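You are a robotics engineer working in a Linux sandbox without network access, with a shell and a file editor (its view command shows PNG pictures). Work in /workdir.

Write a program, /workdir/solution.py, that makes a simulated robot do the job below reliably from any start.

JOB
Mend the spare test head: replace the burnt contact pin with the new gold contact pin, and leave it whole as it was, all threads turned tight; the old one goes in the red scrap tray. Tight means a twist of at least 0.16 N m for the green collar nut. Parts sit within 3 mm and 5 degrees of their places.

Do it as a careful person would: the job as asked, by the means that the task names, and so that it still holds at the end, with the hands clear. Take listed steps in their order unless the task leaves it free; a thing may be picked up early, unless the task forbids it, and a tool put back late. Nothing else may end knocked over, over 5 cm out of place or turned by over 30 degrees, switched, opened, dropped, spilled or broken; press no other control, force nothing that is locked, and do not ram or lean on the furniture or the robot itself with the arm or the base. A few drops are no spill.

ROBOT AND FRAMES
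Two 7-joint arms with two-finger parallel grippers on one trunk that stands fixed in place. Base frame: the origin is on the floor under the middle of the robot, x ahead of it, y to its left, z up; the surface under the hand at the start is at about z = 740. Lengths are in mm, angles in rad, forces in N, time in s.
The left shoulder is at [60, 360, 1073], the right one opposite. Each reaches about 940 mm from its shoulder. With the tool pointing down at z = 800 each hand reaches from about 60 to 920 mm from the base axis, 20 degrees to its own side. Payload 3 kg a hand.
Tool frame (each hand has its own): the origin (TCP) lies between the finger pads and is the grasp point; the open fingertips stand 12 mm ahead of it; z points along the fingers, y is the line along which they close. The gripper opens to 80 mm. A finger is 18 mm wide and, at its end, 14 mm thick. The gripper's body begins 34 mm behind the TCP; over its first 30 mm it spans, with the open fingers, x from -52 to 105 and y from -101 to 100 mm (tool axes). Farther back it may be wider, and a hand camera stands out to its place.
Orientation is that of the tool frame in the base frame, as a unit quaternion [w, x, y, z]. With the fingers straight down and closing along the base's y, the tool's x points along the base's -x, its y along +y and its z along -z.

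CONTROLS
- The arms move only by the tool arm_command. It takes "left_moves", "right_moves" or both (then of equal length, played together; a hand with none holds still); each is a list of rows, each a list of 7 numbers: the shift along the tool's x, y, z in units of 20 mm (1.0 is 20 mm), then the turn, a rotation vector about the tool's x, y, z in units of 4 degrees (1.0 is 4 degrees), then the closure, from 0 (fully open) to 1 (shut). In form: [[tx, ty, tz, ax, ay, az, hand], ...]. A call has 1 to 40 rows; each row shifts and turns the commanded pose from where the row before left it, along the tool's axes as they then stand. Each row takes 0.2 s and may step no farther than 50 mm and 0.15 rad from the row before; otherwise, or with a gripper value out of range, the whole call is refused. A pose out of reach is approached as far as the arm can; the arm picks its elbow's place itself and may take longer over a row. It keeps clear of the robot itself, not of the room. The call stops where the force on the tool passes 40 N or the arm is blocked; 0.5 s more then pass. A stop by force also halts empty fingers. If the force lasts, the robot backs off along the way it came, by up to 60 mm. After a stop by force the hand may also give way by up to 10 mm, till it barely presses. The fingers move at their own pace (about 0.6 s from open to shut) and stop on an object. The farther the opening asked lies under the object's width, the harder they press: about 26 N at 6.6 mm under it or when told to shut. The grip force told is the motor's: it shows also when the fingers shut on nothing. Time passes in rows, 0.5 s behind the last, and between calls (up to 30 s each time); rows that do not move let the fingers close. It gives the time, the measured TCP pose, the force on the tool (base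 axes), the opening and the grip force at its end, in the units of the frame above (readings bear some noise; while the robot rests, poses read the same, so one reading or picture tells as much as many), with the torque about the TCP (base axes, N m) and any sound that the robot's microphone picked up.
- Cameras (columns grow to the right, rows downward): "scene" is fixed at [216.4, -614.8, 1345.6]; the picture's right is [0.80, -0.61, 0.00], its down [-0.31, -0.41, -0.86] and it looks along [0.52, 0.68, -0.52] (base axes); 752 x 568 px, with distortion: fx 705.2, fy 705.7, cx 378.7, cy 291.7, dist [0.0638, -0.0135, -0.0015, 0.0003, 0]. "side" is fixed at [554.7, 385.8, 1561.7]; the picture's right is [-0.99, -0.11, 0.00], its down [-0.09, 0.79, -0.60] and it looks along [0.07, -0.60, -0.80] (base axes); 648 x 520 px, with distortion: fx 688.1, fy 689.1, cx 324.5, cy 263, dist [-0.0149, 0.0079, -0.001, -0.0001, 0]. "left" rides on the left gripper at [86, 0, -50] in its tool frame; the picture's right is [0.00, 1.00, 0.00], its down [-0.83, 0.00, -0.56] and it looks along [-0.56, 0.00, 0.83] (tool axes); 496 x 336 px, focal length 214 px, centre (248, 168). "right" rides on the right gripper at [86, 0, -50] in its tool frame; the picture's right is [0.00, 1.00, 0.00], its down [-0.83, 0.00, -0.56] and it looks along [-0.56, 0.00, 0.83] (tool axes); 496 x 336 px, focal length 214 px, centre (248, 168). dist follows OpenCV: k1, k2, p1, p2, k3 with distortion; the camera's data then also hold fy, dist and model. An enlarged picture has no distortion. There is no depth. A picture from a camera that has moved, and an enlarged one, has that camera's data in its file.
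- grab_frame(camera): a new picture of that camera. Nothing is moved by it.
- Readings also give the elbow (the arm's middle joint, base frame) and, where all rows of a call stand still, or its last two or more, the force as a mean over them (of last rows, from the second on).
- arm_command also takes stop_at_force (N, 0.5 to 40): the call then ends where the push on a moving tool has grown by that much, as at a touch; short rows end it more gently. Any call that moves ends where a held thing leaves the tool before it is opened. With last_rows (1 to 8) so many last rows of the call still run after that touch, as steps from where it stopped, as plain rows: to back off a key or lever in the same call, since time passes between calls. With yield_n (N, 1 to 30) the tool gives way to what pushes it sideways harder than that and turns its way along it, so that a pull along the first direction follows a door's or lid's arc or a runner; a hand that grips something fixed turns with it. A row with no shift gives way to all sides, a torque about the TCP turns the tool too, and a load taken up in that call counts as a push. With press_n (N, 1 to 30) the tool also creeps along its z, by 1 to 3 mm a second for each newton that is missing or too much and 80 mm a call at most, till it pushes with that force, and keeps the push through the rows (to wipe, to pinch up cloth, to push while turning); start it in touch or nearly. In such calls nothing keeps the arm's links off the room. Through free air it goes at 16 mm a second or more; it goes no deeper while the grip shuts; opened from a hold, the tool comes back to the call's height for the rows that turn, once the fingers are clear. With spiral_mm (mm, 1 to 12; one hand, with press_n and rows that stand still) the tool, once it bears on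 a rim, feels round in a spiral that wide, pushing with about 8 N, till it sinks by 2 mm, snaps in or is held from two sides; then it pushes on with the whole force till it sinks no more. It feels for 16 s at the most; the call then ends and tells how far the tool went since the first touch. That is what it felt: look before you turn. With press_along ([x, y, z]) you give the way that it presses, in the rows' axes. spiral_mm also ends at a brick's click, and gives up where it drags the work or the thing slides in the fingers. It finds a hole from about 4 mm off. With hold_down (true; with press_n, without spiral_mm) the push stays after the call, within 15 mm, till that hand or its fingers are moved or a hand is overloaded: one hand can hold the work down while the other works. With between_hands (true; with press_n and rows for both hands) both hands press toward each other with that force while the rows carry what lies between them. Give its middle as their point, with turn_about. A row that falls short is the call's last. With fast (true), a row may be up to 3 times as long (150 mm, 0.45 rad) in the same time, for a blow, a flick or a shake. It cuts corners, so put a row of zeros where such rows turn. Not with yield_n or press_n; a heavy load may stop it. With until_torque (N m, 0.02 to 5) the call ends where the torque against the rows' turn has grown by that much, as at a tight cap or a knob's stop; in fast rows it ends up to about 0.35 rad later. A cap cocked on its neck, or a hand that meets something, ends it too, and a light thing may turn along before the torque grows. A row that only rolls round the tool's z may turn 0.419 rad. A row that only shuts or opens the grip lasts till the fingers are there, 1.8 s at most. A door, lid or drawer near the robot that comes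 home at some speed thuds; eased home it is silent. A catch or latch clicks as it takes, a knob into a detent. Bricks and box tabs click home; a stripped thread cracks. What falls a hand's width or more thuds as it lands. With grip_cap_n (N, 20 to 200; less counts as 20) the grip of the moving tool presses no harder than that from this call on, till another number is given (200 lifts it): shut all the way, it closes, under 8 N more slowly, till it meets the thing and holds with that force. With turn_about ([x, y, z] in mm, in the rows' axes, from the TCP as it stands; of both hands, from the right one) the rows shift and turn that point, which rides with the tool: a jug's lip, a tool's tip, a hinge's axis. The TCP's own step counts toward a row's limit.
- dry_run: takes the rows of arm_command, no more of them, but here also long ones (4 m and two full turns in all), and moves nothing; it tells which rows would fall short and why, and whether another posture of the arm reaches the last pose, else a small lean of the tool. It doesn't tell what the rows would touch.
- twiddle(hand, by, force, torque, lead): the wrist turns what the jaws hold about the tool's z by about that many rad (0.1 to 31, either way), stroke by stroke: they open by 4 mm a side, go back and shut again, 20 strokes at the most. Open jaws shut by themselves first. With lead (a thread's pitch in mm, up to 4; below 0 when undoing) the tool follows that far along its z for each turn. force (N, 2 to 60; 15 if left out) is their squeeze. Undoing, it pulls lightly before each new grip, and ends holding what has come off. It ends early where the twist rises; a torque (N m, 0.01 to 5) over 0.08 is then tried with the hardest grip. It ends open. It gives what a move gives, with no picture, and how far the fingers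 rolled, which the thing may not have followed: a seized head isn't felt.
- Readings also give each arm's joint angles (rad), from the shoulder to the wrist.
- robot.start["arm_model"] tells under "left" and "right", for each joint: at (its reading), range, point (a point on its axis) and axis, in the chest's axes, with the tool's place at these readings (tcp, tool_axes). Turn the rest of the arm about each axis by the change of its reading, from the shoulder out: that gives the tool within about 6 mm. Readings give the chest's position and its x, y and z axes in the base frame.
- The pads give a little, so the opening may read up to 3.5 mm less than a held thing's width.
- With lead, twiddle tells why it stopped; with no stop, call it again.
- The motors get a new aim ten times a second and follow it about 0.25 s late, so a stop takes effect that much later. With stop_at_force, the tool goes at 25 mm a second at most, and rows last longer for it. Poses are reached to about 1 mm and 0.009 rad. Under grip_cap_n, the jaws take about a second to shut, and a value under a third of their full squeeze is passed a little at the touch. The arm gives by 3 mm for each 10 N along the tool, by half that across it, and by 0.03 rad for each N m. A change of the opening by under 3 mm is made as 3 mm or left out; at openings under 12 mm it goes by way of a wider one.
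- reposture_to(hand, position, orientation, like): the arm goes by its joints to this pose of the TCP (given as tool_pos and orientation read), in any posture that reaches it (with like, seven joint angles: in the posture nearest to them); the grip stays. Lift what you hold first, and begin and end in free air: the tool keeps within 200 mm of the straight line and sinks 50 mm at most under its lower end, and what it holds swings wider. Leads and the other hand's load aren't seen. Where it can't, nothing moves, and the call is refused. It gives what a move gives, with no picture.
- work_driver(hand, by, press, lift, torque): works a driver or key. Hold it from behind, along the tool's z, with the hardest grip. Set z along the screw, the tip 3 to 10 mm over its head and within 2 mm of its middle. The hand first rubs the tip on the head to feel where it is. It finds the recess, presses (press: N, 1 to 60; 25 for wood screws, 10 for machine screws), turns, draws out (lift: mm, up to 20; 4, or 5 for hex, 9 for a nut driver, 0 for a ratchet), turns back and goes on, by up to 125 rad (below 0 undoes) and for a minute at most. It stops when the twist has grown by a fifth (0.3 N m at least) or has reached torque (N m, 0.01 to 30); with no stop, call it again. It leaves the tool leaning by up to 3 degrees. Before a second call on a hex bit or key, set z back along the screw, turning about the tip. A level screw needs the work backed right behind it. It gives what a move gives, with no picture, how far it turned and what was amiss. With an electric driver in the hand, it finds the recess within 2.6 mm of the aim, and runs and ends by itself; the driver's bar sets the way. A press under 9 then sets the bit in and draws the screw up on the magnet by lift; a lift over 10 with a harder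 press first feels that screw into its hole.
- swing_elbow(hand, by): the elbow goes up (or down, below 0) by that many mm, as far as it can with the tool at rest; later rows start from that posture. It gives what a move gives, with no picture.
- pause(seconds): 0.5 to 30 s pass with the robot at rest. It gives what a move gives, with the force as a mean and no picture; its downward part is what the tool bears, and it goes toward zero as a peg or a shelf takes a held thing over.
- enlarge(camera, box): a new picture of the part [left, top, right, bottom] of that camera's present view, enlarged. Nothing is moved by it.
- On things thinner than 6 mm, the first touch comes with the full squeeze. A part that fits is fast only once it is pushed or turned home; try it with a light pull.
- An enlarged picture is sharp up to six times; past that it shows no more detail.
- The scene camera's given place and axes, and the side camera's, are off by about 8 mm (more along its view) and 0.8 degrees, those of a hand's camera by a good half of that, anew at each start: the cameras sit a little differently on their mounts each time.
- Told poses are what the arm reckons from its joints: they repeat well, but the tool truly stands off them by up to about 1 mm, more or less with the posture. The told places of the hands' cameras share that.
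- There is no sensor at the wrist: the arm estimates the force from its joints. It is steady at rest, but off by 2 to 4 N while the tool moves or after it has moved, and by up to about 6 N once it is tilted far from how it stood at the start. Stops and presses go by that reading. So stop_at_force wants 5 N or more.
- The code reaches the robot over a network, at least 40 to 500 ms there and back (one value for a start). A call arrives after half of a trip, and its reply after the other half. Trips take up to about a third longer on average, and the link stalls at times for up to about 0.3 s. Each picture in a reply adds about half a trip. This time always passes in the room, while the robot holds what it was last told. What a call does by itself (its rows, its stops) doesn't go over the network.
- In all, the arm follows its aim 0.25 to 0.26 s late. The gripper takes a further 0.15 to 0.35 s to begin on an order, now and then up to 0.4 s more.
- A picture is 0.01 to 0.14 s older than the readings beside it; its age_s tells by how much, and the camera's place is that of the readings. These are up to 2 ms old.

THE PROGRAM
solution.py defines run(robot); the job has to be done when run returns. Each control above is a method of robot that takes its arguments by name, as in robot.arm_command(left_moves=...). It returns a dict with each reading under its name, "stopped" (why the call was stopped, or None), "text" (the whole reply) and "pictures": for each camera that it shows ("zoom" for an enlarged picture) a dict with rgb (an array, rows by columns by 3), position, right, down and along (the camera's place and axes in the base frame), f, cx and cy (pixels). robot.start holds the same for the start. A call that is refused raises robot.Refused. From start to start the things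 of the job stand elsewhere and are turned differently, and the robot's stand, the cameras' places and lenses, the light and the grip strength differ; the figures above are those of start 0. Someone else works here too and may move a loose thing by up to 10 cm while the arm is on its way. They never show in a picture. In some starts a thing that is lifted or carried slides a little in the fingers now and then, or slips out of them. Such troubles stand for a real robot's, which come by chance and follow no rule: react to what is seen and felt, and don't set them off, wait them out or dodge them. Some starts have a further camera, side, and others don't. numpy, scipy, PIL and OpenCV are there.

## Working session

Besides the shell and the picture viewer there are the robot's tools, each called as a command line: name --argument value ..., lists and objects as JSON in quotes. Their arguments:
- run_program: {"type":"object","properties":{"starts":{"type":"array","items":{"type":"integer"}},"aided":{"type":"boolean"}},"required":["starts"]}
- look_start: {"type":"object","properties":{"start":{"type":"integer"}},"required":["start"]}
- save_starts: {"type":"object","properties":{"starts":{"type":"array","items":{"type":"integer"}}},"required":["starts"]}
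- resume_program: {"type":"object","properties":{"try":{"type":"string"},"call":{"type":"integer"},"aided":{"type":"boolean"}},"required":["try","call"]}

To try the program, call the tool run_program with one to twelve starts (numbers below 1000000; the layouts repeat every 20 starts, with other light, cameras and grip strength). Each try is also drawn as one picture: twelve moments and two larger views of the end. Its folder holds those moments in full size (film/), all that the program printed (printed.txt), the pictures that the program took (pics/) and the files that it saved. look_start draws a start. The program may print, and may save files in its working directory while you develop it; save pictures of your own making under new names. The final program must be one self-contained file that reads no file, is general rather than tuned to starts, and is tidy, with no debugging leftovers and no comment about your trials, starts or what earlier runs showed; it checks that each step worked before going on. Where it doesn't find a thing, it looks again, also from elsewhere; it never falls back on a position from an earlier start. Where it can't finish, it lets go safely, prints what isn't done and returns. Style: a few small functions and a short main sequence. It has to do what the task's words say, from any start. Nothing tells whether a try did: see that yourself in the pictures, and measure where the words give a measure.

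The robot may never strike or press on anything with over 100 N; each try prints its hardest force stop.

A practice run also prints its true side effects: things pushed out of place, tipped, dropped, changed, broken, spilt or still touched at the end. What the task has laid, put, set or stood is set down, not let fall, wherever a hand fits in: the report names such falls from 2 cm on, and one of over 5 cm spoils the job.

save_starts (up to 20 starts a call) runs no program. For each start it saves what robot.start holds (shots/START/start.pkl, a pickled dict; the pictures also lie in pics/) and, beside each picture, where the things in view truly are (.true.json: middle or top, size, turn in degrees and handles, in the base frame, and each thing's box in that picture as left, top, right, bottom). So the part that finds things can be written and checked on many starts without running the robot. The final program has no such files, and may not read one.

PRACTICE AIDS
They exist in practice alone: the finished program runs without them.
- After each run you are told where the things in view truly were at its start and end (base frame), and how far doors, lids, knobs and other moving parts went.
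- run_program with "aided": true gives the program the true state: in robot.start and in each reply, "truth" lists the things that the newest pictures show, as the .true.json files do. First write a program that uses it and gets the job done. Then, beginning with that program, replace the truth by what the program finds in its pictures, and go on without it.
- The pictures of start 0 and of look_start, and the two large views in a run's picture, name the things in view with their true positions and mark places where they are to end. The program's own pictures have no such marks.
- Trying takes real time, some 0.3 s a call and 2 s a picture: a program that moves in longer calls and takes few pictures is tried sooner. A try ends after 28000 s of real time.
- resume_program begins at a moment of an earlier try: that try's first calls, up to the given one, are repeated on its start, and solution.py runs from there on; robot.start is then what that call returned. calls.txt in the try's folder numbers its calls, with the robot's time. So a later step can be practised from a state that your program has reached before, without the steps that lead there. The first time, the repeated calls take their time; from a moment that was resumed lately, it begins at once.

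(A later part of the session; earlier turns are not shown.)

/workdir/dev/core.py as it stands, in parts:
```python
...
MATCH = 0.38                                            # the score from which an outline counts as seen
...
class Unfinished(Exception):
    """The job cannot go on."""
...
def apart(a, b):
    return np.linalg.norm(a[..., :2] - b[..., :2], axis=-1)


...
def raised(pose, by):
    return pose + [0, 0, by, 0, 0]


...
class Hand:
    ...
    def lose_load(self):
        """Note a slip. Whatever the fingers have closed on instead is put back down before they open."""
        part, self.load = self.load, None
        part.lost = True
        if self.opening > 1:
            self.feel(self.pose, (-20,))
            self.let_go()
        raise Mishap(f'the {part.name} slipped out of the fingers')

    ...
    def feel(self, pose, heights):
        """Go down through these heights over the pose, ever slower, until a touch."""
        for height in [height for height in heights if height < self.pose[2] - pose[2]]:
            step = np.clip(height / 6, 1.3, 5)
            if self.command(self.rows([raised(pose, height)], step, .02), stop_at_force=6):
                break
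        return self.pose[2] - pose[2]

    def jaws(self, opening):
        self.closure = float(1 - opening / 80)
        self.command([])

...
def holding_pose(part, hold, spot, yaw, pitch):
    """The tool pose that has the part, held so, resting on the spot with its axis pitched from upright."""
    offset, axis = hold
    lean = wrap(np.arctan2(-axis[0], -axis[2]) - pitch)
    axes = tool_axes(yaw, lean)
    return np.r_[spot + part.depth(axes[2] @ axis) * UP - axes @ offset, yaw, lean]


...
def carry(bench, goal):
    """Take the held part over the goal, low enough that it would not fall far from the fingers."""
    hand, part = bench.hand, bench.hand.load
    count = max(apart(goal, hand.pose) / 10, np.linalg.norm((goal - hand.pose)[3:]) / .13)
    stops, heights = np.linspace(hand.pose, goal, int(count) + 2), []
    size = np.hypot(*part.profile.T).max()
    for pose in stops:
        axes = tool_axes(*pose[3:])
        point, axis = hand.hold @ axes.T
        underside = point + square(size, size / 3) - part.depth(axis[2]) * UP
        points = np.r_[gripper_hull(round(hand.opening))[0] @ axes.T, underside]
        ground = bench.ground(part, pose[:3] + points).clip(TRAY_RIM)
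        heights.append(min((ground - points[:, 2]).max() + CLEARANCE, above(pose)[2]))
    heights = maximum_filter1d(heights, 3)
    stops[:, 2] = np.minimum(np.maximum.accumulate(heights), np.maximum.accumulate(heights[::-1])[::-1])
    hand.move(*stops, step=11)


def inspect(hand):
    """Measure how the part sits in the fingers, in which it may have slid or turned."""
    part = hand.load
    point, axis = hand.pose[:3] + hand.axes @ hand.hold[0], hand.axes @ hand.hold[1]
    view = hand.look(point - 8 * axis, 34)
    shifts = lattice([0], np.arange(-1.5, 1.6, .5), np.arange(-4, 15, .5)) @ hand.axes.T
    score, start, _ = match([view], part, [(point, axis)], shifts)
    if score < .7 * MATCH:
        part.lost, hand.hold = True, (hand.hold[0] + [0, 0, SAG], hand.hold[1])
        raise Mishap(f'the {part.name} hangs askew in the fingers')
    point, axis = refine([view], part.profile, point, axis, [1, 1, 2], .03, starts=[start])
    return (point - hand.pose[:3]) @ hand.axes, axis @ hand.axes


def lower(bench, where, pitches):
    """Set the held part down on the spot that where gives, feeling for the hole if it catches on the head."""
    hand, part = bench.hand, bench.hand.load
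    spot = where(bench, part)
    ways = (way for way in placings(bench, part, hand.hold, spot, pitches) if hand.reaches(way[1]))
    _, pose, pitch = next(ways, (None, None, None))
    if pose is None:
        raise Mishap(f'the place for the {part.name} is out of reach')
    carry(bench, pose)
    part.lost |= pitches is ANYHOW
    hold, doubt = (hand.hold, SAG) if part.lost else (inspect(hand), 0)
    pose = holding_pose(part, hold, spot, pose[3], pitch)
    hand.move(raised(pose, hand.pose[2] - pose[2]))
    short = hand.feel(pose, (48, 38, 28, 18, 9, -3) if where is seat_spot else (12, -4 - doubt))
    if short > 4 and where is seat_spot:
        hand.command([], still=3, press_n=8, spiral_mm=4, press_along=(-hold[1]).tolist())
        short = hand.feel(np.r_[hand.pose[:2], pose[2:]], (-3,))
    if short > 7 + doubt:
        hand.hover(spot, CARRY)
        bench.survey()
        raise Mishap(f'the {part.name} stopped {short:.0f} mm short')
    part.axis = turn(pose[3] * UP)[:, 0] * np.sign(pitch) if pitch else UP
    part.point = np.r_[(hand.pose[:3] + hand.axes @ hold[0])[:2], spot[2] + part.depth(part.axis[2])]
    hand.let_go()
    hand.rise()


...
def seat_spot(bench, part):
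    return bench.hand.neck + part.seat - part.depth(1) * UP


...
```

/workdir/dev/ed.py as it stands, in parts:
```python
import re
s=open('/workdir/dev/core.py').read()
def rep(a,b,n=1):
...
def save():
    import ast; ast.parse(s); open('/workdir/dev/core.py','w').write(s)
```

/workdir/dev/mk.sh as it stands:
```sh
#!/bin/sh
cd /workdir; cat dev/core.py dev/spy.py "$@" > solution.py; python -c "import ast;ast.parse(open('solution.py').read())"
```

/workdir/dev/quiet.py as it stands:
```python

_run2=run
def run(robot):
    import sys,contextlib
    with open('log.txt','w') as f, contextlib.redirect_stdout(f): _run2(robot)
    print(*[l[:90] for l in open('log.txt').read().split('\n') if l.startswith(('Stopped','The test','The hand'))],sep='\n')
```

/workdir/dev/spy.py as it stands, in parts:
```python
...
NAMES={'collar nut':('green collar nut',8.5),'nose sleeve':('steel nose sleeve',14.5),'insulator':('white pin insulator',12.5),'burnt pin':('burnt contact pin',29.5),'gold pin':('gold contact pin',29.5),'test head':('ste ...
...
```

run_program --starts '[115]' --aided true

```text
start 115: the program ran to its end; ended at 636 s after 274 calls; force stops 0; side effects: none; picture: runs/036_start115/film.png
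truly, at the start (base frame, mm): gold contact pin middle [821.0, 285.0, 775.0], turned -78.0 degrees; steel nose sleeve middle [700.0, 90.0, 817.0], turned -90.0 degrees; green collar nut middle [700.0, 90.0, 803.0], turned -90.0 degrees; burnt contact pin middle [700.0, 90.0, 817.0], turned -90.0 degrees; red scrap tray top [710.0, -130.0, 744.0], turned -90.0 degrees; red scrap tray middle [710.0, -130.0, 752.0], turned -90.0 degrees; spare pin block middle [816.0, 306.0, 750.0], turned -78.0 degrees
truly, at the end (base frame, mm): gold contact pin middle [700.0, 90.0, 817.0], turned -78.0 degrees; white pin insulator middle [700.0, 90.0, 815.0], turned -90.0 degrees; steel nose sleeve middle [700.0, 90.0, 817.0], turned -91.0 degrees; green collar nut middle [700.0, 90.0, 803.0], turned 75.0 degrees; burnt contact pin middle [713.0, -127.0, 750.0], turned -120.0 degrees; red scrap tray top [710.0, -130.0, 744.0], turned -90.0 degrees
The test head is mended.
```

```bash
cd /workdir && cat > solution.py <<'E'
def run(robot):
    s=robot.start
    print([ (k,s[k]) for k in s if k.startswith('left') and 'joint' not in k and 'elbow' not in k], s.get('stopped'))
    for c in 'scene','left':
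        r=robot.grab_frame(camera=c)
        for t in r.get('truth') or []:
            if 'pin' in t['name'] and 'centre' in t: print(c,t['name'],t['centre'],t.get('tilt'))
E
```

```text
(no output)
```

resume_program --try "035_start115" --call 169 --aided true

```text
start 115: the program ran to its end; ended at 380 s after 2 calls; force stops 0; side effects: contact pin is still touched; picture: runs/037_start115/film.png
truly, at the start (base frame, mm): gold contact pin middle [821.0, 285.0, 775.0], turned -78.0 degrees; steel nose sleeve middle [700.0, 90.0, 817.0], turned -90.0 degrees; green collar nut middle [700.0, 90.0, 803.0], turned -90.0 degrees; burnt contact pin middle [700.0, 90.0, 817.0], turned -90.0 degrees; red scrap tray top [710.0, -130.0, 744.0], turned -90.0 degrees; red scrap tray middle [710.0, -130.0, 752.0], turned -90.0 degrees; spare pin block middle [816.0, 306.0, 750.0], turned -78.0 degrees
truly, at the end (base frame, mm): gold contact pin middle [713.0, 89.0, 817.0], turned -59.0 degrees; white pin insulator middle [597.0, 157.0, 753.0], turned -90.0 degrees; steel nose sleeve middle [604.0, -3.0, 755.0], turned -90.0 degrees; green collar nut middle [597.0, 77.0, 749.0], turned 74.0 degrees; burnt contact pin middle [711.0, -131.0, 750.0], turned -90.0 degrees; red scrap tray top [710.0, -130.0, 744.0], turned -90.0 degrees; spare pin block middle [790.0, 157.0, 750.0], turned -177.0 degrees; red scrap tray middle [710.0, -130.0, 752.0], turned -90.0 degrees; leaflet middle [931.0, -71.0, 873.0], turned -101.0 degrees
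[('left_tool_pos', [697.8, 88.3, 845.9]), ('left_orientation', [-0.003, 0.0, 1.0, 0.001]), ('left_wrist_force', [1.1, -1.2, -0.1]), ('left_moment', [0.0, 0.14, -0.08]), ('left_width', 4.1), ('left_finger_force', 32.3)] None
scene gold contact pin [713.0, 89.0, 817.0] 29
scene white pin insulator [597.0, 157.0, 753.0] 0
scene burnt contact pin [711.0, -131.0, 750.0] 90
scene spare pin block [790.0, 157.0, 750.0] 0
left gold contact pin [713.0, 89.0, 817.0] 29
left white pin insulator [597.0, 157.0, 753.0] 0
left burnt contact pin [711.0, -131.0, 750.0] 90
left spare pin block [790.0, 157.0, 750.0] 0
```

resume_program --try "035_start115" --call 175 --aided true

```text
start 115: the program ran to its end; ended at 395 s after 2 calls; force stops 0; side effects: contact pin is still touched; picture: runs/038_start115/film.png
truly, at the start (base frame, mm): gold contact pin middle [821.0, 285.0, 775.0], turned -78.0 degrees; steel nose sleeve middle [700.0, 90.0, 817.0], turned -90.0 degrees; green collar nut middle [700.0, 90.0, 803.0], turned -90.0 degrees; burnt contact pin middle [700.0, 90.0, 817.0], turned -90.0 degrees; red scrap tray top [710.0, -130.0, 744.0], turned -90.0 degrees; red scrap tray middle [710.0, -130.0, 752.0], turned -90.0 degrees; spare pin block middle [816.0, 306.0, 750.0], turned -78.0 degrees
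truly, at the end (base frame, mm): gold contact pin middle [532.0, 16.0, 912.0], turned -173.0 degrees; white pin insulator middle [597.0, 157.0, 753.0], turned -90.0 degrees; steel nose sleeve middle [604.0, -3.0, 755.0], turned -90.0 degrees; green collar nut middle [597.0, 77.0, 749.0], turned 74.0 degrees; burnt contact pin middle [711.0, -131.0, 750.0], turned -90.0 degrees; red scrap tray top [710.0, -130.0, 744.0], turned -90.0 degrees; red scrap tray middle [710.0, -130.0, 752.0], turned -90.0 degrees; leaflet middle [931.0, -71.0, 873.0], turned -101.0 degrees; spare pin block middle [816.0, 306.0, 750.0], turned -78.0 degrees
[('left_tool_pos', [531.7, 16.2, 912.7]), ('left_orientation', [-0.328, 0.626, 0.628, 0.326]), ('left_wrist_force', [0.5, 0.1, -3.7]), ('left_moment', [-0.01, -0.05, -0.17]), ('left_width', 11.0), ('left_finger_force', 32.3)] None
scene gold contact pin [532.0, 16.0, 912.0] 55
scene white pin insulator [597.0, 157.0, 753.0] 0
scene burnt contact pin [711.0, -131.0, 750.0] 90
scene spare pin block [816.0, 306.0, 750.0] 0
left gold contact pin [532.0, 16.0, 912.0] 55
left white pin insulator [597.0, 157.0, 753.0] 0
left burnt contact pin [711.0, -131.0, 750.0] 90
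left spare pin block [816.0, 306.0, 750.0] 0
```

resume_program --try "035_start115" --call 179 --aided true

```text
start 115: the program ran to its end; ended at 404 s after 2 calls; force stops 0; side effects: contact pin is still touched; picture: runs/039_start115/film.png
truly, at the start (base frame, mm): gold contact pin middle [821.0, 285.0, 775.0], turned -78.0 degrees; steel nose sleeve middle [700.0, 90.0, 817.0], turned -90.0 degrees; green collar nut middle [700.0, 90.0, 803.0], turned -90.0 degrees; burnt contact pin middle [700.0, 90.0, 817.0], turned -90.0 degrees; red scrap tray top [710.0, -130.0, 744.0], turned -90.0 degrees; red scrap tray middle [710.0, -130.0, 752.0], turned -90.0 degrees; spare pin block middle [816.0, 306.0, 750.0], turned -78.0 degrees
truly, at the end (base frame, mm): gold contact pin middle [532.0, 15.0, 791.0], turned -174.0 degrees; white pin insulator middle [597.0, 157.0, 753.0], turned -90.0 degrees; steel nose sleeve middle [604.0, -3.0, 755.0], turned -90.0 degrees; green collar nut middle [597.0, 77.0, 749.0], turned 74.0 degrees; burnt contact pin middle [711.0, -131.0, 750.0], turned -90.0 degrees; red scrap tray top [710.0, -130.0, 744.0], turned -90.0 degrees; red scrap tray middle [710.0, -130.0, 752.0], turned -90.0 degrees; leaflet middle [931.0, -71.0, 873.0], turned -101.0 degrees; spare pin block middle [816.0, 306.0, 750.0], turned -78.0 degrees
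[('left_tool_pos', [532.1, 14.9, 792.0]), ('left_orientation', [-0.33, 0.627, 0.626, 0.327]), ('left_wrist_force', [1.7, -2.1, -3.1]), ('left_moment', [0.09, 0.02, 0.11]), ('left_width', 11.0), ('left_finger_force', 32.3)] None
scene gold contact pin [532.0, 15.0, 791.0] 55
scene white pin insulator [597.0, 157.0, 753.0] 0
scene burnt contact pin [711.0, -131.0, 750.0] 90
scene spare pin block [816.0, 306.0, 750.0] 0
left gold contact pin [532.0, 15.0, 791.0] 55
left white pin insulator [597.0, 157.0, 753.0] 0
left burnt contact pin [711.0, -131.0, 750.0] 90
left spare pin block [816.0, 306.0, 750.0] 0
```

resume_program --try "035_start115" --call 205 --aided true

```text
start 115: the program ran to its end; ended at 448 s after 2 calls; force stops 0; side effects: none; picture: runs/040_start115/film.png
truly, at the start (base frame, mm): gold contact pin middle [821.0, 285.0, 775.0], turned -78.0 degrees; steel nose sleeve middle [700.0, 90.0, 817.0], turned -90.0 degrees; green collar nut middle [700.0, 90.0, 803.0], turned -90.0 degrees; burnt contact pin middle [700.0, 90.0, 817.0], turned -90.0 degrees; red scrap tray top [710.0, -130.0, 744.0], turned -90.0 degrees; red scrap tray middle [710.0, -130.0, 752.0], turned -90.0 degrees; spare pin block middle [816.0, 306.0, 750.0], turned -78.0 degrees
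truly, at the end (base frame, mm): gold contact pin middle [584.0, -27.0, 746.0], turned -134.0 degrees; white pin insulator middle [597.0, 157.0, 753.0], turned -90.0 degrees; steel nose sleeve middle [604.0, -3.0, 755.0], turned -90.0 degrees; green collar nut middle [597.0, 77.0, 749.0], turned 74.0 degrees; burnt contact pin middle [711.0, -131.0, 750.0], turned -90.0 degrees; red scrap tray top [710.0, -130.0, 744.0], turned -90.0 degrees; red scrap tray middle [710.0, -130.0, 752.0], turned -90.0 degrees; leaflet middle [931.0, -71.0, 873.0], turned -101.0 degrees; spare pin block middle [816.0, 306.0, 750.0], turned -78.0 degrees
[('left_tool_pos', [644.0, -9.4, 880.8]), ('left_orientation', [-0.267, 0.581, 0.763, 0.094]), ('left_wrist_force', [2.0, -1.9, -0.9]), ('left_moment', [-0.12, 0.13, 0.03]), ('left_width', 79.7), ('left_finger_force', 0.1)] None
scene gold contact pin [584.0, -27.0, 746.0] 90
scene white pin insulator [597.0, 157.0, 753.0] 0
scene burnt contact pin [711.0, -131.0, 750.0] 90
scene spare pin block [816.0, 306.0, 750.0] 0
left gold contact pin [584.0, -27.0, 746.0] 90
left white pin insulator [597.0, 157.0, 753.0] 0
left burnt contact pin [711.0, -131.0, 750.0] 90
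left spare pin block [816.0, 306.0, 750.0] 0
```

```bash
cd /workdir && cat > solution.py <<'E'
def run(robot):
    def show(s):
        print(s['time_s'],s['left_tool_pos'],s['left_orientation'],'F',s['left_wrist_force'],'w',s['left_width'],s.get('stopped'))
        r=robot.grab_frame(camera='left')
        print('    ',[(t['name'][:5],t['centre'],t.get('tilt')) for t in r.get('truth') or [] if t['name'][:4] in('gold','spar') and 'centre' in t])
    show(robot.start)
    z=[0]*6+[1.]
    show(robot.arm_command(left_moves=[[0,0,-31/60,0,0,0,1.]]*3+[z]))
    for i in range(4):
        show(robot.arm_command(left_moves=[[.26,-.42,0,0,0,0,1.]]*3+[z]))
E
```

```text
(no output)
```

resume_program --try "035_start115" --call 167 --aided true

```text
start 115: the program ran to its end; ended at 381 s after 11 calls; force stops 0; side effects: contact pin is still touched; picture: runs/041_start115/film.png
truly, at the start (base frame, mm): gold contact pin middle [821.0, 285.0, 775.0], turned -78.0 degrees; steel nose sleeve middle [700.0, 90.0, 817.0], turned -90.0 degrees; green collar nut middle [700.0, 90.0, 803.0], turned -90.0 degrees; burnt contact pin middle [700.0, 90.0, 817.0], turned -90.0 degrees; red scrap tray top [710.0, -130.0, 744.0], turned -90.0 degrees; red scrap tray middle [710.0, -130.0, 752.0], turned -90.0 degrees; spare pin block middle [816.0, 306.0, 750.0], turned -78.0 degrees
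truly, at the end (base frame, mm): gold contact pin middle [758.0, 183.0, 776.0], turned -79.0 degrees; white pin insulator middle [597.0, 157.0, 753.0], turned -90.0 degrees; steel nose sleeve middle [604.0, -3.0, 755.0], turned -90.0 degrees; green collar nut middle [597.0, 77.0, 749.0], turned 74.0 degrees; burnt contact pin middle [711.0, -131.0, 750.0], turned -90.0 degrees; red scrap tray top [710.0, -130.0, 744.0], turned -90.0 degrees; spare pin block middle [758.0, 206.0, 750.0], turned -89.0 degrees; leaflet middle [931.0, -71.0, 873.0], turned -101.0 degrees; red scrap tray middle [710.0, -130.0, 752.0], turned -90.0 degrees
373.6 [820.1, 283.9, 776.0] [-0.001, 0.0, 1.0, 0.004] F [-0.8, -1.6, -1.1] w 11.0 None
     [('gold ', [821.0, 284.0, 776.0], 1), ('spare', [816.0, 306.0, 750.0], 0)]
375.0 [819.4, 283.7, 806.8] [-0.001, 0.0, 1.0, 0.004] F [-0.2, 0.3, 0.3] w 4.1 None
     [('gold ', [821.0, 284.0, 776.0], 1), ('spare', [816.0, 306.0, 750.0], 0)]
376.5 [803.9, 258.5, 806.9] [-0.003, 0.0, 1.0, 0.002] F [-0.1, 0.8, 1.5] w 4.1 None
     [('gold ', [805.0, 259.0, 776.0], 1), ('spare', [802.0, 281.0, 750.0], 0)]
377.9 [788.7, 233.1, 807.0] [-0.003, 0.0, 1.0, 0.002] F [1.1, -1.4, -0.9] w 4.1 None
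     [('gold ', [790.0, 234.0, 776.0], 1), ('spare', [788.0, 256.0, 750.0], 0)]
379.3 [772.7, 208.0, 806.7] [-0.003, 0.0, 1.0, 0.002] F [0.2, -0.6, -0.2] w 4.1 None
     [('gold ', [774.0, 208.0, 776.0], 1), ('spare', [774.0, 231.0, 750.0], 0)]
380.8 [757.4, 183.0, 806.9] [-0.003, 0.0, 1.0, 0.002] F [-0.5, -1.6, 1.8] w 4.1 None
     [('gold ', [758.0, 183.0, 776.0], 0), ('spare', [758.0, 206.0, 750.0], 0)]
```

resume_program --try "035_start115" --call 168 --aided true

```text
start 115: the program ran to its end; ended at 381 s after 11 calls; force stops 0; side effects: contact pin is still touched; picture: runs/042_start115/film.png
truly, at the start (base frame, mm): gold contact pin middle [821.0, 285.0, 775.0], turned -78.0 degrees; steel nose sleeve middle [700.0, 90.0, 817.0], turned -90.0 degrees; green collar nut middle [700.0, 90.0, 803.0], turned -90.0 degrees; burnt contact pin middle [700.0, 90.0, 817.0], turned -90.0 degrees; red scrap tray top [710.0, -130.0, 744.0], turned -90.0 degrees; red scrap tray middle [710.0, -130.0, 752.0], turned -90.0 degrees; spare pin block middle [816.0, 306.0, 750.0], turned -78.0 degrees
truly, at the end (base frame, mm): gold contact pin middle [758.0, 183.0, 806.0], turned -78.0 degrees; white pin insulator middle [597.0, 157.0, 753.0], turned -90.0 degrees; steel nose sleeve middle [604.0, -3.0, 755.0], turned -90.0 degrees; green collar nut middle [597.0, 77.0, 749.0], turned 74.0 degrees; burnt contact pin middle [711.0, -131.0, 750.0], turned -90.0 degrees; red scrap tray top [710.0, -130.0, 744.0], turned -90.0 degrees; spare pin block middle [816.0, 306.0, 750.0], turned -78.0 degrees; leaflet middle [931.0, -71.0, 873.0], turned -101.0 degrees; red scrap tray middle [710.0, -130.0, 752.0], turned -90.0 degrees
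373.6 [820.1, 283.9, 776.0] [-0.001, 0.0, 1.0, 0.004] F [-1.0, -1.7, -1.1] w 11.0 None
     [('gold ', [821.0, 284.0, 776.0], 1), ('spare', [816.0, 306.0, 750.0], 0)]
375.1 [819.6, 283.5, 806.8] [-0.001, 0.0, 1.0, 0.004] F [0.5, 1.2, -1.9] w 11.0 None
     [('gold ', [820.0, 284.0, 806.0], 1), ('spare', [816.0, 306.0, 750.0], 0)]
376.5 [803.8, 258.8, 806.5] [-0.001, 0.0, 1.0, 0.004] F [0.2, -0.8, 1.2] w 11.0 None
     [('gold ', [804.0, 259.0, 806.0], 1), ('spare', [816.0, 306.0, 750.0], 0)]
378.0 [788.2, 233.2, 806.5] [-0.001, 0.0, 1.0, 0.004] F [1.4, -1.7, -1.5] w 11.0 None
     [('gold ', [789.0, 234.0, 806.0], 1), ('spare', [816.0, 306.0, 750.0], 0)]
379.4 [772.9, 207.9, 806.5] [-0.001, 0.0, 1.0, 0.004] F [1.3, 0.1, 1.5] w 11.0 None
     [('gold ', [773.0, 208.0, 806.0], 1), ('spare', [816.0, 306.0, 750.0], 0)]
380.8 [757.4, 182.2, 806.9] [-0.001, 0.0, 1.0, 0.004] F [-0.7, -1.5, 0.0] w 11.0 None
     [('gold ', [758.0, 183.0, 806.0], 1), ('spare', [816.0, 306.0, 750.0], 0)]
```

```bash
cd /workdir && python - <<'E'
import sys; sys.path.insert(0,'/workdir/dev'); import ed; from ed import *
rep("""            self.feel(self.pose, (-20,))
""","""            self.feel(self.pose, (-40,))
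""")
rep("""slipped out of the fingers')""","""slipped from the grip')""")
rep('''    """Take the held part over the goal, low enough that it would not fall far from the fingers."""
    hand, part = bench.hand, bench.hand.load
''','''    """Take the held part over the goal, low enough that it would not fall far from the fingers.

    It is lifted first: fingers that close further meanwhile have slid up a pin that is still in its hole.
    """
    hand, part, opening = bench.hand, bench.hand.load, bench.hand.opening
''')
rep("""    hand.move(*stops, step=11)
""","""    hand.move(stops[0], step=11)
    if hand.opening < opening - 2:
        hand.lose_load()
    hand.move(*stops[1:], step=11)
""")
rep("if short > 7 + doubt:","if short > 7 + 2 * doubt:")
save()
E
cat > dev/stay.py <<'E'

# ======================= pins that stay in their hole while the fingers slide up; a pin caught by its tip over the head
import os
RNG=np.random.default_rng(int.from_bytes(os.urandom(3),'big')); DONE={}
_carry=carry
def carry(bench,goal):
    hand=bench.hand; part=hand.load
    if part.is_pin and part.name not in DONE and part.axis[2]==1:
        DONE[part.name]=1
        def move(stop,step):
            del hand.move; frac=RNG.uniform(.65,1); print('  STAY',part.name,'%.0f'%(frac*(stop-hand.pose)[2]))
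            hand.load=None; hand.jaws(part.width+8); hand.move(hand.pose+frac*(stop-hand.pose),step=step); hand.jaws(0); hand.load=part; hand.move(stop,step=step)
        hand.move=move
    _carry(bench,goal)
_inspect=inspect
def inspect(hand):
    part=hand.load
    if part.name=='gold pin' and 'tip' not in DONE and apart(hand.pose,hand.neck)<10 and RNG.random()<.7:
        DONE['tip']=1; hold=_inspect(hand); top=hand.pose; pose=holding_pose(part,hold,seat_spot(STATE['bench'],part),top[3],0)
        hand.move(raised(pose,top[2]-pose[2])); hand.feel(pose,(18,9,-3)); s=RNG.uniform(18,36); print('  TIP %.0f'%s)
        hand.load=None; hand.jaws(part.width+8); hand.move(raised(hand.pose,s),step=8); hand.jaws(0); hand.load=part
        hand.move(raised(hand.pose,17),step=8); hand.move(hand.pose+[-30,0,0,0,0],step=8); hand.move(np.r_[hand.pose[:2],top[2],top[3:]],step=8)
    return _inspect(hand)
_scan=scan
def scan(bench,part,*a):
    t=TRUTH.get(NAMES[part.name][0])
    if t and t['centre'][2]<700: raise Unfinished('ON THE FLOOR')
    return _scan(bench,part,*a)
E
sh dev/mk.sh dev/stay.py dev/quiet.py; diff dev/core_v5.py dev/core.py
```

```text
313c313
<             self.feel(self.pose, (-20,))
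---
>             self.feel(self.pose, (-40,))
315c315
<         raise Mishap(f'the {part.name} slipped out of the fingers')
---
>         raise Mishap(f'the {part.name} slipped from the grip')
729,730c729,733
<     """Take the held part over the goal, low enough that it would not fall far from the fingers."""
<     hand, part = bench.hand, bench.hand.load
---
>     """Take the held part over the goal, low enough that it would not fall far from the fingers.
> 
>     It is lifted first: fingers that close further meanwhile have slid up a pin that is still in its hole.
>     """
>     hand, part, opening = bench.hand, bench.hand.load, bench.hand.opening
743c746,749
<     hand.move(*stops, step=11)
---
>     hand.move(stops[0], step=11)
>     if hand.opening < opening - 2:
>         hand.lose_load()
>     hand.move(*stops[1:], step=11)
777c783
<     if short > 7 + doubt:
---
>     if short > 7 + 2 * doubt:
```

run_program --starts '[15,2,7,10,13,18]' --aided true

```text
start 15: the program ran to its end; ended at 800 s after 351 calls; force stops 0; side effects: none; picture: runs/043_start15/film.png
truly, at the start (base frame, mm): gold contact pin middle [821.0, 285.0, 775.0], turned -78.0 degrees; steel nose sleeve middle [700.0, 90.0, 817.0], turned -90.0 degrees; green collar nut middle [700.0, 90.0, 803.0], turned -90.0 degrees; burnt contact pin middle [700.0, 90.0, 817.0], turned -90.0 degrees; red scrap tray top [710.0, -130.0, 744.0], turned -90.0 degrees; red scrap tray middle [710.0, -130.0, 752.0], turned -90.0 degrees
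truly, at the end (base frame, mm): gold contact pin middle [700.0, 90.0, 817.0], turned -80.0 degrees; white pin insulator middle [700.0, 90.0, 815.0], turned -87.0 degrees; steel nose sleeve middle [700.0, 90.0, 817.0], turned -91.0 degrees; green collar nut middle [700.0, 90.0, 803.0], turned 89.0 degrees; burnt contact pin middle [712.0, -133.0, 750.0], turned -119.0 degrees; red scrap tray top [710.0, -130.0, 744.0], turned -90.0 degrees
The test head is mended.

start 2: the program ran to its end; ended at 911 s after 399 calls; force stops 0; side effects: none; picture: runs/043_start2/film.png
truly, at the start (base frame, mm): gold contact pin middle [661.0, 107.0, 775.0], turned -129.0 degrees; steel nose sleeve middle [600.0, -10.0, 817.0], turned -90.0 degrees; green collar nut middle [600.0, -10.0, 803.0], turned -90.0 degrees; burnt contact pin middle [600.0, -10.0, 817.0], turned -90.0 degrees; red scrap tray top [610.0, -230.0, 744.0], turned -90.0 degrees; red scrap tray middle [610.0, -230.0, 752.0], turned -90.0 degrees; spare pin block middle [675.0, 124.0, 750.0], turned -129.0 degrees; leaflet middle [831.0, -282.0, 873.0], turned -93.0 degrees
truly, at the end (base frame, mm): gold contact pin middle [600.0, -10.0, 817.0], turned 92.0 degrees; white pin insulator middle [600.0, -10.0, 815.0], turned -91.0 degrees; steel nose sleeve middle [600.0, -10.0, 817.0], turned -90.0 degrees; green collar nut middle [600.0, -10.0, 803.0], turned 74.0 degrees; burnt contact pin middle [615.0, -229.0, 750.0], turned -90.0 degrees; red scrap tray top [610.0, -230.0, 744.0], turned -90.0 degrees
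The test head is mended.

start 7: the program ran to its end; ended at 963 s after 433 calls; force stops 1, the hardest at 40 N; side effects: none; picture: runs/043_start7/film.png
truly, at the start (base frame, mm): gold contact pin middle [605.0, 168.0, 775.0], turned -102.0 degrees; steel nose sleeve middle [700.0, 40.0, 817.0], turned -90.0 degrees; green collar nut middle [700.0, 40.0, 803.0], turned -90.0 degrees; burnt contact pin middle [700.0, 40.0, 817.0], turned -90.0 degrees; red scrap tray top [710.0, -180.0, 744.0], turned -90.0 degrees; red scrap tray middle [710.0, -180.0, 752.0], turned -90.0 degrees; leaflet middle [906.0, -143.0, 873.0], turned -81.0 degrees; spare pin block middle [609.0, 189.0, 750.0], turned -102.0 degrees
truly, at the end (base frame, mm): gold contact pin middle [700.0, 40.0, 817.0], turned -125.0 degrees; white pin insulator middle [700.0, 40.0, 815.0], turned -93.0 degrees; steel nose sleeve middle [700.0, 40.0, 817.0], turned -45.0 degrees; green collar nut middle [700.0, 40.0, 803.0], turned 76.0 degrees; burnt contact pin middle [712.0, -177.0, 750.0], turned -89.0 degrees; red scrap tray top [710.0, -180.0, 744.0], turned -90.0 degrees
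The test head is mended.

start 10: the program ran to its end; ended at 748 s after 325 calls; force stops 0; side effects: none; picture: runs/043_start10/film.png
truly, at the start (base frame, mm): gold contact pin middle [530.0, 156.0, 775.0], turned -128.0 degrees; steel nose sleeve middle [600.0, -60.0, 817.0], turned -90.0 degrees; green collar nut middle [600.0, -60.0, 803.0], turned -90.0 degrees; burnt contact pin middle [600.0, -60.0, 817.0], turned -90.0 degrees; red scrap tray top [610.0, -280.0, 744.0], turned -90.0 degrees; red scrap tray middle [610.0, -280.0, 752.0], turned -90.0 degrees; spare pin block middle [544.0, 173.0, 750.0], turned -128.0 degrees; leaflet middle [803.0, -287.0, 873.0], turned -95.0 degrees
truly, at the end (base frame, mm): gold contact pin middle [600.0, -60.0, 817.0], turned -127.0 degrees; white pin insulator middle [600.0, -60.0, 815.0], turned -90.0 degrees; steel nose sleeve middle [600.0, -60.0, 817.0], turned -90.0 degrees; green collar nut middle [600.0, -60.0, 803.0], turned 91.0 degrees; burnt contact pin middle [610.0, -277.0, 750.0], turned -90.0 degrees; red scrap tray top [610.0, -280.0, 744.0], turned -90.0 degrees; red scrap tray middle [610.0, -280.0, 752.0], turned -90.0 degrees
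The test head is mended.

start 13: the program ran to its end; ended at 832 s after 340 calls; force stops 0; side effects: none; picture: runs/043_start13/film.png
truly, at the start (base frame, mm): gold contact pin middle [646.0, 274.0, 775.0], turned -59.0 degrees; steel nose sleeve middle [550.0, 90.0, 817.0], turned -90.0 degrees; green collar nut middle [550.0, 90.0, 803.0], turned -90.0 degrees; burnt contact pin middle [550.0, 90.0, 817.0], turned -90.0 degrees; red scrap tray top [560.0, -130.0, 744.0], turned -90.0 degrees; leaflet middle [808.0, -50.0, 873.0], turned -86.0 degrees; spare pin block middle [635.0, 293.0, 750.0], turned -59.0 degrees; red scrap tray middle [560.0, -130.0, 752.0], turned -90.0 degrees
truly, at the end (base frame, mm): gold contact pin middle [550.0, 90.0, 817.0], turned -55.0 degrees; white pin insulator middle [550.0, 90.0, 815.0], turned -89.0 degrees; steel nose sleeve middle [550.0, 90.0, 817.0], turned -90.0 degrees; green collar nut middle [550.0, 90.0, 803.0], turned 90.0 degrees; burnt contact pin middle [561.0, -127.0, 750.0], turned -90.0 degrees; red scrap tray top [560.0, -130.0, 744.0], turned -90.0 degrees; spare pin block middle [635.0, 293.0, 750.0], turned -58.0 degrees
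The test head is mended.

start 18: the program ran to its end; ended at 696 s after 323 calls; force stops 0; side effects: none; picture: runs/043_start18/film.png
truly, at the start (base frame, mm): gold contact pin middle [487.0, 191.0, 775.0], turned -130.0 degrees; steel nose sleeve middle [600.0, 140.0, 817.0], turned -90.0 degrees; green collar nut middle [600.0, 140.0, 803.0], turned -90.0 degrees; burnt contact pin middle [600.0, 140.0, 817.0], turned -90.0 degrees; red scrap tray top [610.0, -80.0, 744.0], turned -90.0 degrees; leaflet middle [779.0, -127.0, 873.0], turned -91.0 degrees; red scrap tray middle [610.0, -80.0, 752.0], turned -90.0 degrees; spare pin block middle [501.0, 208.0, 750.0], turned -130.0 degrees
truly, at the end (base frame, mm): gold contact pin middle [600.0, 140.0, 817.0], turned -129.0 degrees; white pin insulator middle [600.0, 140.0, 815.0], turned -91.0 degrees; steel nose sleeve middle [600.0, 140.0, 817.0], turned -89.0 degrees; green collar nut middle [600.0, 140.0, 803.0], turned 61.0 degrees; burnt contact pin middle [615.0, -81.0, 750.0], turned -89.0 degrees; red scrap tray top [610.0, -80.0, 744.0], turned -90.0 degrees; spare pin block middle [501.0, 208.0, 750.0], turned -130.0 degrees
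The test head is mended.
```

```bash
cd /workdir && for s in 15 2 7 10 13 18; do echo "== $s"; grep -E "STAY|TIP|Trying|stop |\*\* truth|REPOST" runs/043_start$s/log.txt | cut -c1-200; done; diff dev/core_v5.py dev/core.py | wc -l
```

```text
== 15
      ** truth green collar nut [700.0, 90.0, 807.0] -> [701.0, 90.0, 813.0] tilt 1
      ** truth green collar nut [701.0, 90.0, 813.0] -> [700.0, 90.0, 807.0] tilt 0
  STAY burnt pin 24
Trying again: the burnt pin slipped from the grip.
      ** truth burnt contact pin [711.0, -127.0, 764.0] -> [712.0, -133.0, 750.0] tilt 90
  STAY gold pin 21
      ** truth gold contact pin [821.0, 284.0, 785.0] -> [821.0, 284.0, 775.0] tilt 0
Trying again: the gold pin slipped from the grip.
== 2
  STAY burnt pin 27
Trying again: the burnt pin slipped from the grip.
      ** truth burnt contact pin [612.0, -228.0, 763.0] -> [615.0, -229.0, 750.0] tilt 90
  STAY gold pin 26
Trying again: the gold pin slipped from the grip.
  TIP 22
      stop 510.7 from [603.4 -10.2 835.8] of 3 [592.5, -5.7, 814.5] F [-2.0, 0.1, 2.5] w 4.1 stopped in row 3 (left hand): it sank and bears again, or is held from two sides; the commanded pose is now
      ** truth gold contact pin [579.0, -6.0, 798.0] -> [521.0, -11.0, 746.0] tilt 90
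      ** truth gold contact pin [599.0, -7.0, 832.0] -> [600.0, -14.0, 830.0] tilt 14
      ** truth gold contact pin [600.0, -14.0, 830.0] -> [600.0, -10.0, 817.0] tilt 0
== 7
  STAY burnt pin 26
Trying again: the burnt pin slipped from the grip.
      ** truth burnt contact pin [710.0, -177.0, 763.0] -> [712.0, -177.0, 750.0] tilt 90
  STAY gold pin 27
Trying again: the gold pin slipped from the grip.
  TIP 26
      stop 498.1 from [703.5  39.9 838.6] of 3 [692.0, 36.9, 814.9] F [0.6, -0.9, 1.9] w 4.2 stopped in row 3 (left hand): it sank and bears again, or is held from two sides; the commanded pose is now
      ** truth gold contact pin [678.0, 37.0, 796.0] -> [641.0, 7.0, 749.0] tilt 79
      stop 631.7 from [689.8  44.9 828.4] of 3 [689.6, 43.8, 816.0] F [-0.7, 1.8, -0.3] w 10.7 stopped in row 3 (right hand): it sank and bears again, or is held from two sides; the commanded pose is 
      stop 715.1 from [602.6 -55.4 793.3] of 23 [639.6, -20.2, 797.1] F [0.9, -0.2, 0.3] w 0.0 stopped in row 6 (right hand): the held thing left the tool; the commanded pose is now the 
Trying again: the nose sleeve slipped from the grip.
      stop 797.7 from [693.7  43.4 844.7] of 3 [693.8, 40.8, 820.9] F [-1.1, 1.0, -0.9] w 24.1 stopped in row 3 (right hand): it sank and bears again, or is held from two sides; the commanded pose is 
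      stop 842.5 from [698.7  40.4 824.8] of 11 [698.8, 39.6, 816.1] F [2.0, -1.1, 1.0] w 38.4 stopped in row 9 (right hand): the force on the tool passed its limit at 40 N (the reading 
== 10
      ** truth green collar nut [600.0, -60.0, 807.0] -> [600.0, -61.0, 813.0] tilt 0
      ** truth green collar nut [600.0, -61.0, 813.0] -> [600.0, -60.0, 807.0] tilt 0
  STAY burnt pin 26
Trying again: the burnt pin slipped from the grip.
      ** truth burnt contact pin [608.0, -276.0, 763.0] -> [610.0, -277.0, 750.0] tilt 90
  STAY gold pin 21
      ** truth gold contact pin [531.0, 157.0, 785.0] -> [531.0, 156.0, 776.0] tilt 0
Trying again: the gold pin slipped from the grip.
== 13
  STAY burnt pin 21
Trying again: the burnt pin slipped from the grip.
      ** truth burnt contact pin [560.0, -128.0, 764.0] -> [561.0, -127.0, 750.0] tilt 90
  STAY gold pin 27
Trying again: the gold pin slipped from the grip.
  TIP 29
Trying again: the gold pin slipped from the grip.
== 18
  STAY burnt pin 21
Trying again: the burnt pin slipped from the grip.
      ** truth burnt contact pin [612.0, -78.0, 763.0] -> [615.0, -81.0, 750.0] tilt 90
  STAY gold pin 24
Trying again: the gold pin slipped from the grip.
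28
```

```bash
cd /workdir && grep -n -A8 "TIP" runs/043_start2/log.txt runs/043_start13/log.txt | cut -c1-260; echo; sed -n '/TIP/,$p' runs/043_start7/log.txt | cut -c1-250
```

```text
runs/043_start2/log.txt:58:  TIP 22
runs/043_start2/log.txt-59- 498.0 #66 inspect gold pin: [0.27] hold [ 2.2  1.2 13.3] axis [ -0.8   0.9 -57.3] mid [568.2  -9.2 829.4] tilt 0.9 | err [-1.8  0.8  6.4] true tilt 1
runs/043_start2/log.txt-60-      stop 510.7 from [603.4 -10.2 835.8] of 3 [592.5, -5.7, 814.5] F [-2.0, 0.1, 2.5] w 4.1 stopped in row 3 (left hand): it sank and bears again, or is held from two sides; the commanded pose is now the measured one n row 3 (left h
runs/043_start2/log.txt-61-      ** truth gold contact pin [579.0, -6.0, 798.0] -> [521.0, -11.0, 746.0] tilt 90
runs/043_start2/log.txt-62- 515.0 #66 lower gold pin: [589.9  -4.4 818. ] tool [-0.7 -1.8]
runs/043_start2/log.txt-63- 522.5 #67 confirm gold pin: False [0.0] mid [589.9  -4.4 817.5] tilt 0.0 | err [68.9  6.6 71.5] true tilt 90
runs/043_start2/log.txt-64- 532.7 #70 changes gold pin: [-68.   1.]*11 [-96.  -3.]*17 [-84.  21.]*24 [-76. -23.]*21 [-44.   9.] [-120.  -11.]
runs/043_start2/log.txt-65- 542.9 #73 scan gold pin: [532.  -8. 750.] cpu 6 -> 0.69 mid [521.4 -10.  746.2] tilt 90.5 | err [0.4 1.  0.2] true tilt 90 0.33/100 0.30/95 0.16/112
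runs/043_start2/log.txt-66- 542.9 #73 seek gold pin: mid [521.4 -10.  746.2] tilt 90.5 | err [0.4 1.  0.2] true tilt 90
--
runs/043_start13/log.txt:60:  TIP 29
runs/043_start13/log.txt-61-Trying again: the gold pin slipped from the grip.
runs/043_start13/log.txt-62- 564.4 #72 confirm gold pin: True [0.75] mid [549.6  91.6 817.5] tilt 0.0 | err [-0.4  1.6  0.5] true tilt 0
runs/043_start13/log.txt-63- 572.8 #74 confirm insulator: True [0.88] mid [437.2 144.7 752.5] tilt 0.0 | err [ 1.2  0.7 -0.5] true tilt 0
runs/043_start13/log.txt-64- 572.8 #75 plan insulator: left grasp [437.2 144.7 756. ] [-0.  0.] touch 0 spot [550.  91. 802.] n 1 lee 0 dry 15
runs/043_start13/log.txt-65- 577.8 #76 confirm insulator: True [0.87] mid [436.6 144.5 752.5] tilt 0.0 | err [ 0.6  0.5 -0.5] true tilt 0
runs/043_start13/log.txt-66- 588.4 #76 pick insulator: w 18.5 hold [ 0.4 -0.2 -0.3]
runs/043_start13/log.txt-67- 595.6 #77 inspect insulator: [0.55] hold [0.1 0.9 0.4] axis [  0.1  -0.  -57.3] mid [550.6  92.5 871.5] tilt 0.2 | err [ 0.6  1.5 -0.5] true tilt 0
runs/043_start13/log.txt-68- 614.0 #77 lower insulator: [550.7  91.4 818. ] tool [-0.2 -0.2]

  TIP 26
 486.3 #66 inspect gold pin: [0.27] hold [ 2.3  0.4 13.5] axis [ -0.8  -1.1 -57.3] mid [666.8  40.3 831.4] tilt 1.3 | err [-2.2  0.3 10.4] true tilt 0
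      stop 498.1 from [703.5  39.9 838.6] of 3 [692.0, 36.9, 814.9] F [0.6, -0.9, 1.9] w 4.2 stopped in row 3 (left hand): it sank and bears again, or is held from two sides; the commanded pose is now the measured one  (left hand): it sank and bears 
      ** truth gold contact pin [678.0, 37.0, 796.0] -> [641.0, 7.0, 749.0] tilt 79
 502.3 #66 lower gold pin: [689.1  37.3 818. ] tool [-0.2 -2.5]
 510.2 #67 confirm gold pin: False [0.0] mid [689.1  37.3 817.5] tilt 0.0 | err [48.1 30.3 68.5] true tilt 79
 520.0 #70 changes gold pin: [-67. -29.]*10 [-43. -37.]*15 [-87. -13.] [-87. -45.] [-63. -57.]*24 [-247. -213.]
 529.9 #73 scan gold pin: [632.  12. 750.] cpu 6 -> 0.50 mid [640.    7.6 750.2] tilt 76.9 | err [-1.   0.6  1.2] true tilt 79 0.34/93 0.30/79 0.26/52
 529.9 #73 seek gold pin: mid [640.    7.6 750.2] tilt 76.9 | err [-1.   0.6  1.2] true tilt 79
 538.0 #74 plan gold pin: right NONE spot [699.3  41.  788.3] n 1 lee 0 dry 14
 538.0 #74 plan gold pin: right grasp [640.4   7.4 755.9] [ 0. 15.] touch 0 spot [532. -24. 740.] n 4 lee 0 dry 15
 541.8 #75 confirm gold pin: True [0.54] mid [639.3   8.4 750.2] tilt 76.9 | err [-1.7  1.4  1.2] true tilt 79
 552.4 #75 pick gold pin: w 10.9 hold [ 1.6 -0.1  5.8]
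 570.4 #75 lower gold pin: [532.  -24.3 745.9] tool [-0.2  0.8]
 579.8 #78 changes gold pin: [-175.  -65.]*8 [-147.  -65.]*20 [-199.  -57.] [-167.  -41.]*25 [-139.  -41.] [-255. -213.]
 589.6 #81 scan gold pin: [524. -24. 750.] cpu 6 -> 0.64 mid [531.4 -24.4 745.9] tilt 90.5 | err [-0.6  0.6 -0.1] true tilt 90 0.37/82 0.36/82 0.32/91
 589.6 #81 seek gold pin: mid [531.4 -24.4 745.9] tilt 90.5 | err [-0.6  0.6 -0.1] true tilt 90
 597.3 #82 plan gold pin: right grasp [531.9 -24.4 756.9] [  0.1 -30. ] touch 0 spot [699.3  41.  788.3] n 1 lee 0 dry 17
 601.5 #83 confirm gold pin: True [0.68] mid [531.8 -23.3 745.9] tilt 90.5 | err [-0.2  1.7 -0.1] true tilt 90
 611.4 #83 pick gold pin: w 10.7 hold [-5.7  0.2 10. ]
 618.5 #84 inspect gold pin: [0.52] hold [-4.2  0.9 10.1] axis [-49.8   0.4 -28.2] mid [699.2  42.3 843.7] tilt 0.4 | err [ 0.2 -0.7 -2.3] true tilt 1
      stop 631.7 from [689.8  44.9 828.4] of 3 [689.6, 43.8, 816.0] F [-0.7, 1.8, -0.3] w 10.7 stopped in row 3 (right hand): it sank and bears again, or is held from two sides; the commanded pose is now the measured one  (right hand): it sank and be
 636.8 #84 lower gold pin: [699.4  38.9 818. ] tool [-31.3  60.9]
 639.5 #85 confirm gold pin: True [0.7] mid [698.7  41.  817.5] tilt 0.0 | err [-1.3  1.   0.5] true tilt 0
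 648.3 #87 confirm insulator: True [0.88] mid [553.3  95.4 752.5] tilt 0.0 | err [ 0.3  0.4 -0.5] true tilt 0
 648.3 #88 plan insulator: left grasp [553.3  95.4 756. ] [-0.  0.] touch 0 spot [700.2  40.6 802. ] n 1 lee 0 dry 19
 652.5 #89 confirm insulator: True [0.87] mid [552.9  95.4 752.5] tilt 0.0 | err [-0.1  0.4 -0.5] true tilt 0
 662.7 #89 pick insulator: w 18.6 hold [ 0.2 -0.1 -0.2]
 670.0 #90 inspect insulator: [0.51] hold [-0.5  0.6  0.4] axis [ -0.1   0.2 -57.3] mid [700.5  41.3 871.3] tilt 0.2 | err [ 0.5  0.3 -0.7] true tilt 0
 686.3 #90 lower insulator: [700.4  40.5 818. ] tool [0.3 0.2]
 695.0 #91 confirm insulator: True [0.6] mid [699.3  40.9 814.5] tilt 0.0 | err [-0.7  0.9 -0.5] true tilt 0
 697.3 #93 confirm nose sleeve: True [0.68] mid [602.9 -56.3 754.5] tilt 0.0 | err [-1.1  0.7 -0.5] true tilt 0
 697.3 #94 plan nose sleeve: right grasp [602.9 -56.3 757.5] [0. 0.] touch 0 spot [699.3  41.  802. ] n 1 lee 0 dry 21
 701.4 #95 confirm nose sleeve: True [0.67] mid [602.9 -55.5 754.5] tilt 0.0 | err [-1.1  1.5 -0.5] true tilt 0
 711.6 #95 pick nose sleeve: w 24.8 hold [ 0.8 -0.  -0.2]
      stop 715.1 from [602.6 -55.4 793.3] of 23 [639.6, -20.2, 797.1] F [0.9, -0.2, 0.3] w 0.0 stopped in row 6 (right hand): the held thing left the tool; the commanded pose is now the 
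Trying again: the nose sleeve slipped from the grip.
 727.9 #98 changes nose sleeve: [-75. -93.]*9 [-95. 127.] [ -67. -117.]*16 [ 29. -17.] [29. 15.] [-83. -69.]
 737.7 #101 scan nose sleeve: [624. -52. 750.] cpu 10 -> 0.51 mid [624.9 -60.1 754.1] tilt 94.9 | err [-2.1  0.9  0.1] true tilt 95 0.36/83 0.34/134 0.25/43
 737.7 #101 seek nose sleeve: mid [624.9 -60.1 754.1] tilt 94.9 | err [-2.1  0.9  0.1] true tilt 95
      dry right hand would fall short: row 12, 13, 14, 15 (row 12: the arm is stretched; short by 2.0 mm and 0.332 rad; 
      dry right hand would fall short: row 11, 12, 13, 14 (row 11: the arm is stretched; short by 1.0 mm and 0.454 rad; 
      dry right hand would fall short: row 14, 15, 16 (row 14: the arm is stretched; short by 1.0 mm and 0.541 rad; anot
      dry right hand would fall short: row 9, 10, 13, 14 (row 9: the arm is stretched; short by 18.0 mm and 0.384 rad; a
      dry right hand would fall short: row 13, 14, 15 (row 13: the arm is stretched; short by 2.0 mm and 0.681 rad; anot
 749.4 #102 plan nose sleeve: right grasp [624.2 -63.  757.4] [256.4 -30. ] touch 4 spot [699.3  41.  802. ] n 1 lee 0 dry 28
 760.7 #103 confirm nose sleeve: True [0.6] mid [628.  -61.5 754.1] tilt 94.9 | err [ 1.  -0.5  0.1] true tilt 95
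 771.0 #103 pick nose sleeve: w 24.1 hold [-1.4 -0.2  3.1]
 783.8 #104 inspect nose sleeve: [0.62] hold [-0.6  1.2  6.8] axis [-51.9  -0.  -24.3] mid [701.6  40.7 874.2] tilt 0.2 | err [ 2.6 -3.3 -1.8] true tilt 1
      stop 797.7 from [693.7  43.4 844.7] of 3 [693.8, 40.8, 820.9] F [-1.1, 1.0, -0.9] w 24.1 stopped in row 3 (right hand): it sank and bears again, or is held from two sides; the commanded pose is now the measured one  (right hand): it sank and be
 804.5 #104 lower nose sleeve: [700.2  38.8 819.5] tool [-30.   64.9]
 807.4 #105 confirm nose sleeve: True [0.55] mid [698.9  40.3 816.5] tilt 0.0 | err [-2.1  1.3 -0.5] true tilt 0
 809.6 #107 confirm collar nut: True [0.78] mid [593.2  28.2 748.5] tilt 0.0 | err [-1.8  1.2 -0.5] true tilt 0
 809.6 #108 plan collar nut: right grasp [593.2  28.2 755.5] [0. 0.] touch 0 spot [699.3  41.  799. ] n 1 lee 0 dry 30
 813.5 #109 confirm collar nut: True [0.78] mid [592.9  28.5 748.5] tilt 0.0 | err [-2.1  1.5 -0.5] true tilt 0
 824.2 #109 pick collar nut: w 38.4 hold [-0.2 -0.9 -0.3]
 830.5 #110 inspect collar nut: [0.72] hold [-0.6  0.7  1.5] axis [ -0.4   0.4 -57.3] mid [698.4  41.1 866. ] tilt 0.2 | err [-0.6  1.1 -1. ] true tilt 0
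      stop 842.5 from [698.7  40.4 824.8] of 11 [698.8, 39.6, 816.1] F [2.0, -1.1, 1.0] w 38.4 stopped in row 9 (right hand): the force on the tool passed its limit at 40 N (the reading 
 846.4 #110 lower collar nut: [699.4  40.3 814.5] tool [-0.1  0.6]
 848.0 #111 confirm collar nut: True [0.54] mid [698.2  41.  807.5] tilt 0.0 | err [-1.8  1.   0.5] true tilt 0
 851.3 #113 confirm collar nut: True [0.53] mid [698.7  40.8 807.5] tilt 0.0 | err [-1.3  0.8  0.5] true tilt 0
      twiddle 25 t 928.1 [699.3, 40.8, 813.2] w 58.4 rolled  17.279 strokes: 7
      twiddle 25 t 952.9 [700.2, 40.0, 813.5] w 58.4 rolled  1.484 strokes: 3 stopped: the twist at the wrist rose to the torque asked for
 958.2 #114 confirm collar nut: True [0.53] mid [699.2  41.2 802.5] tilt 0.0 | err [-0.8  1.2 -0.5] true tilt 0
 958.2 #114 tighten collar nut: 
The test head is mended.
```

```bash
cd /workdir && python - <<'E'
import sys; sys.path.insert(0,'/workdir/dev'); import ed; from ed import *
rep("    if score < .7 * MATCH:\n","    if score < .7 * MATCH or hand.opening < part.width - 4:\n")
save()
E
sed -i 's/RNG.random()<.7:/RNG.random()<1:/; s/if part.is_pin and part.name not in DONE and part.axis\[2\]==1:/if part.is_pin and part.name not in DONE and part.axis[2]==1 and 0:/' dev/stay.py; sh dev/mk.sh dev/stay.py dev/quiet.py
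```

```text
(no output)
```

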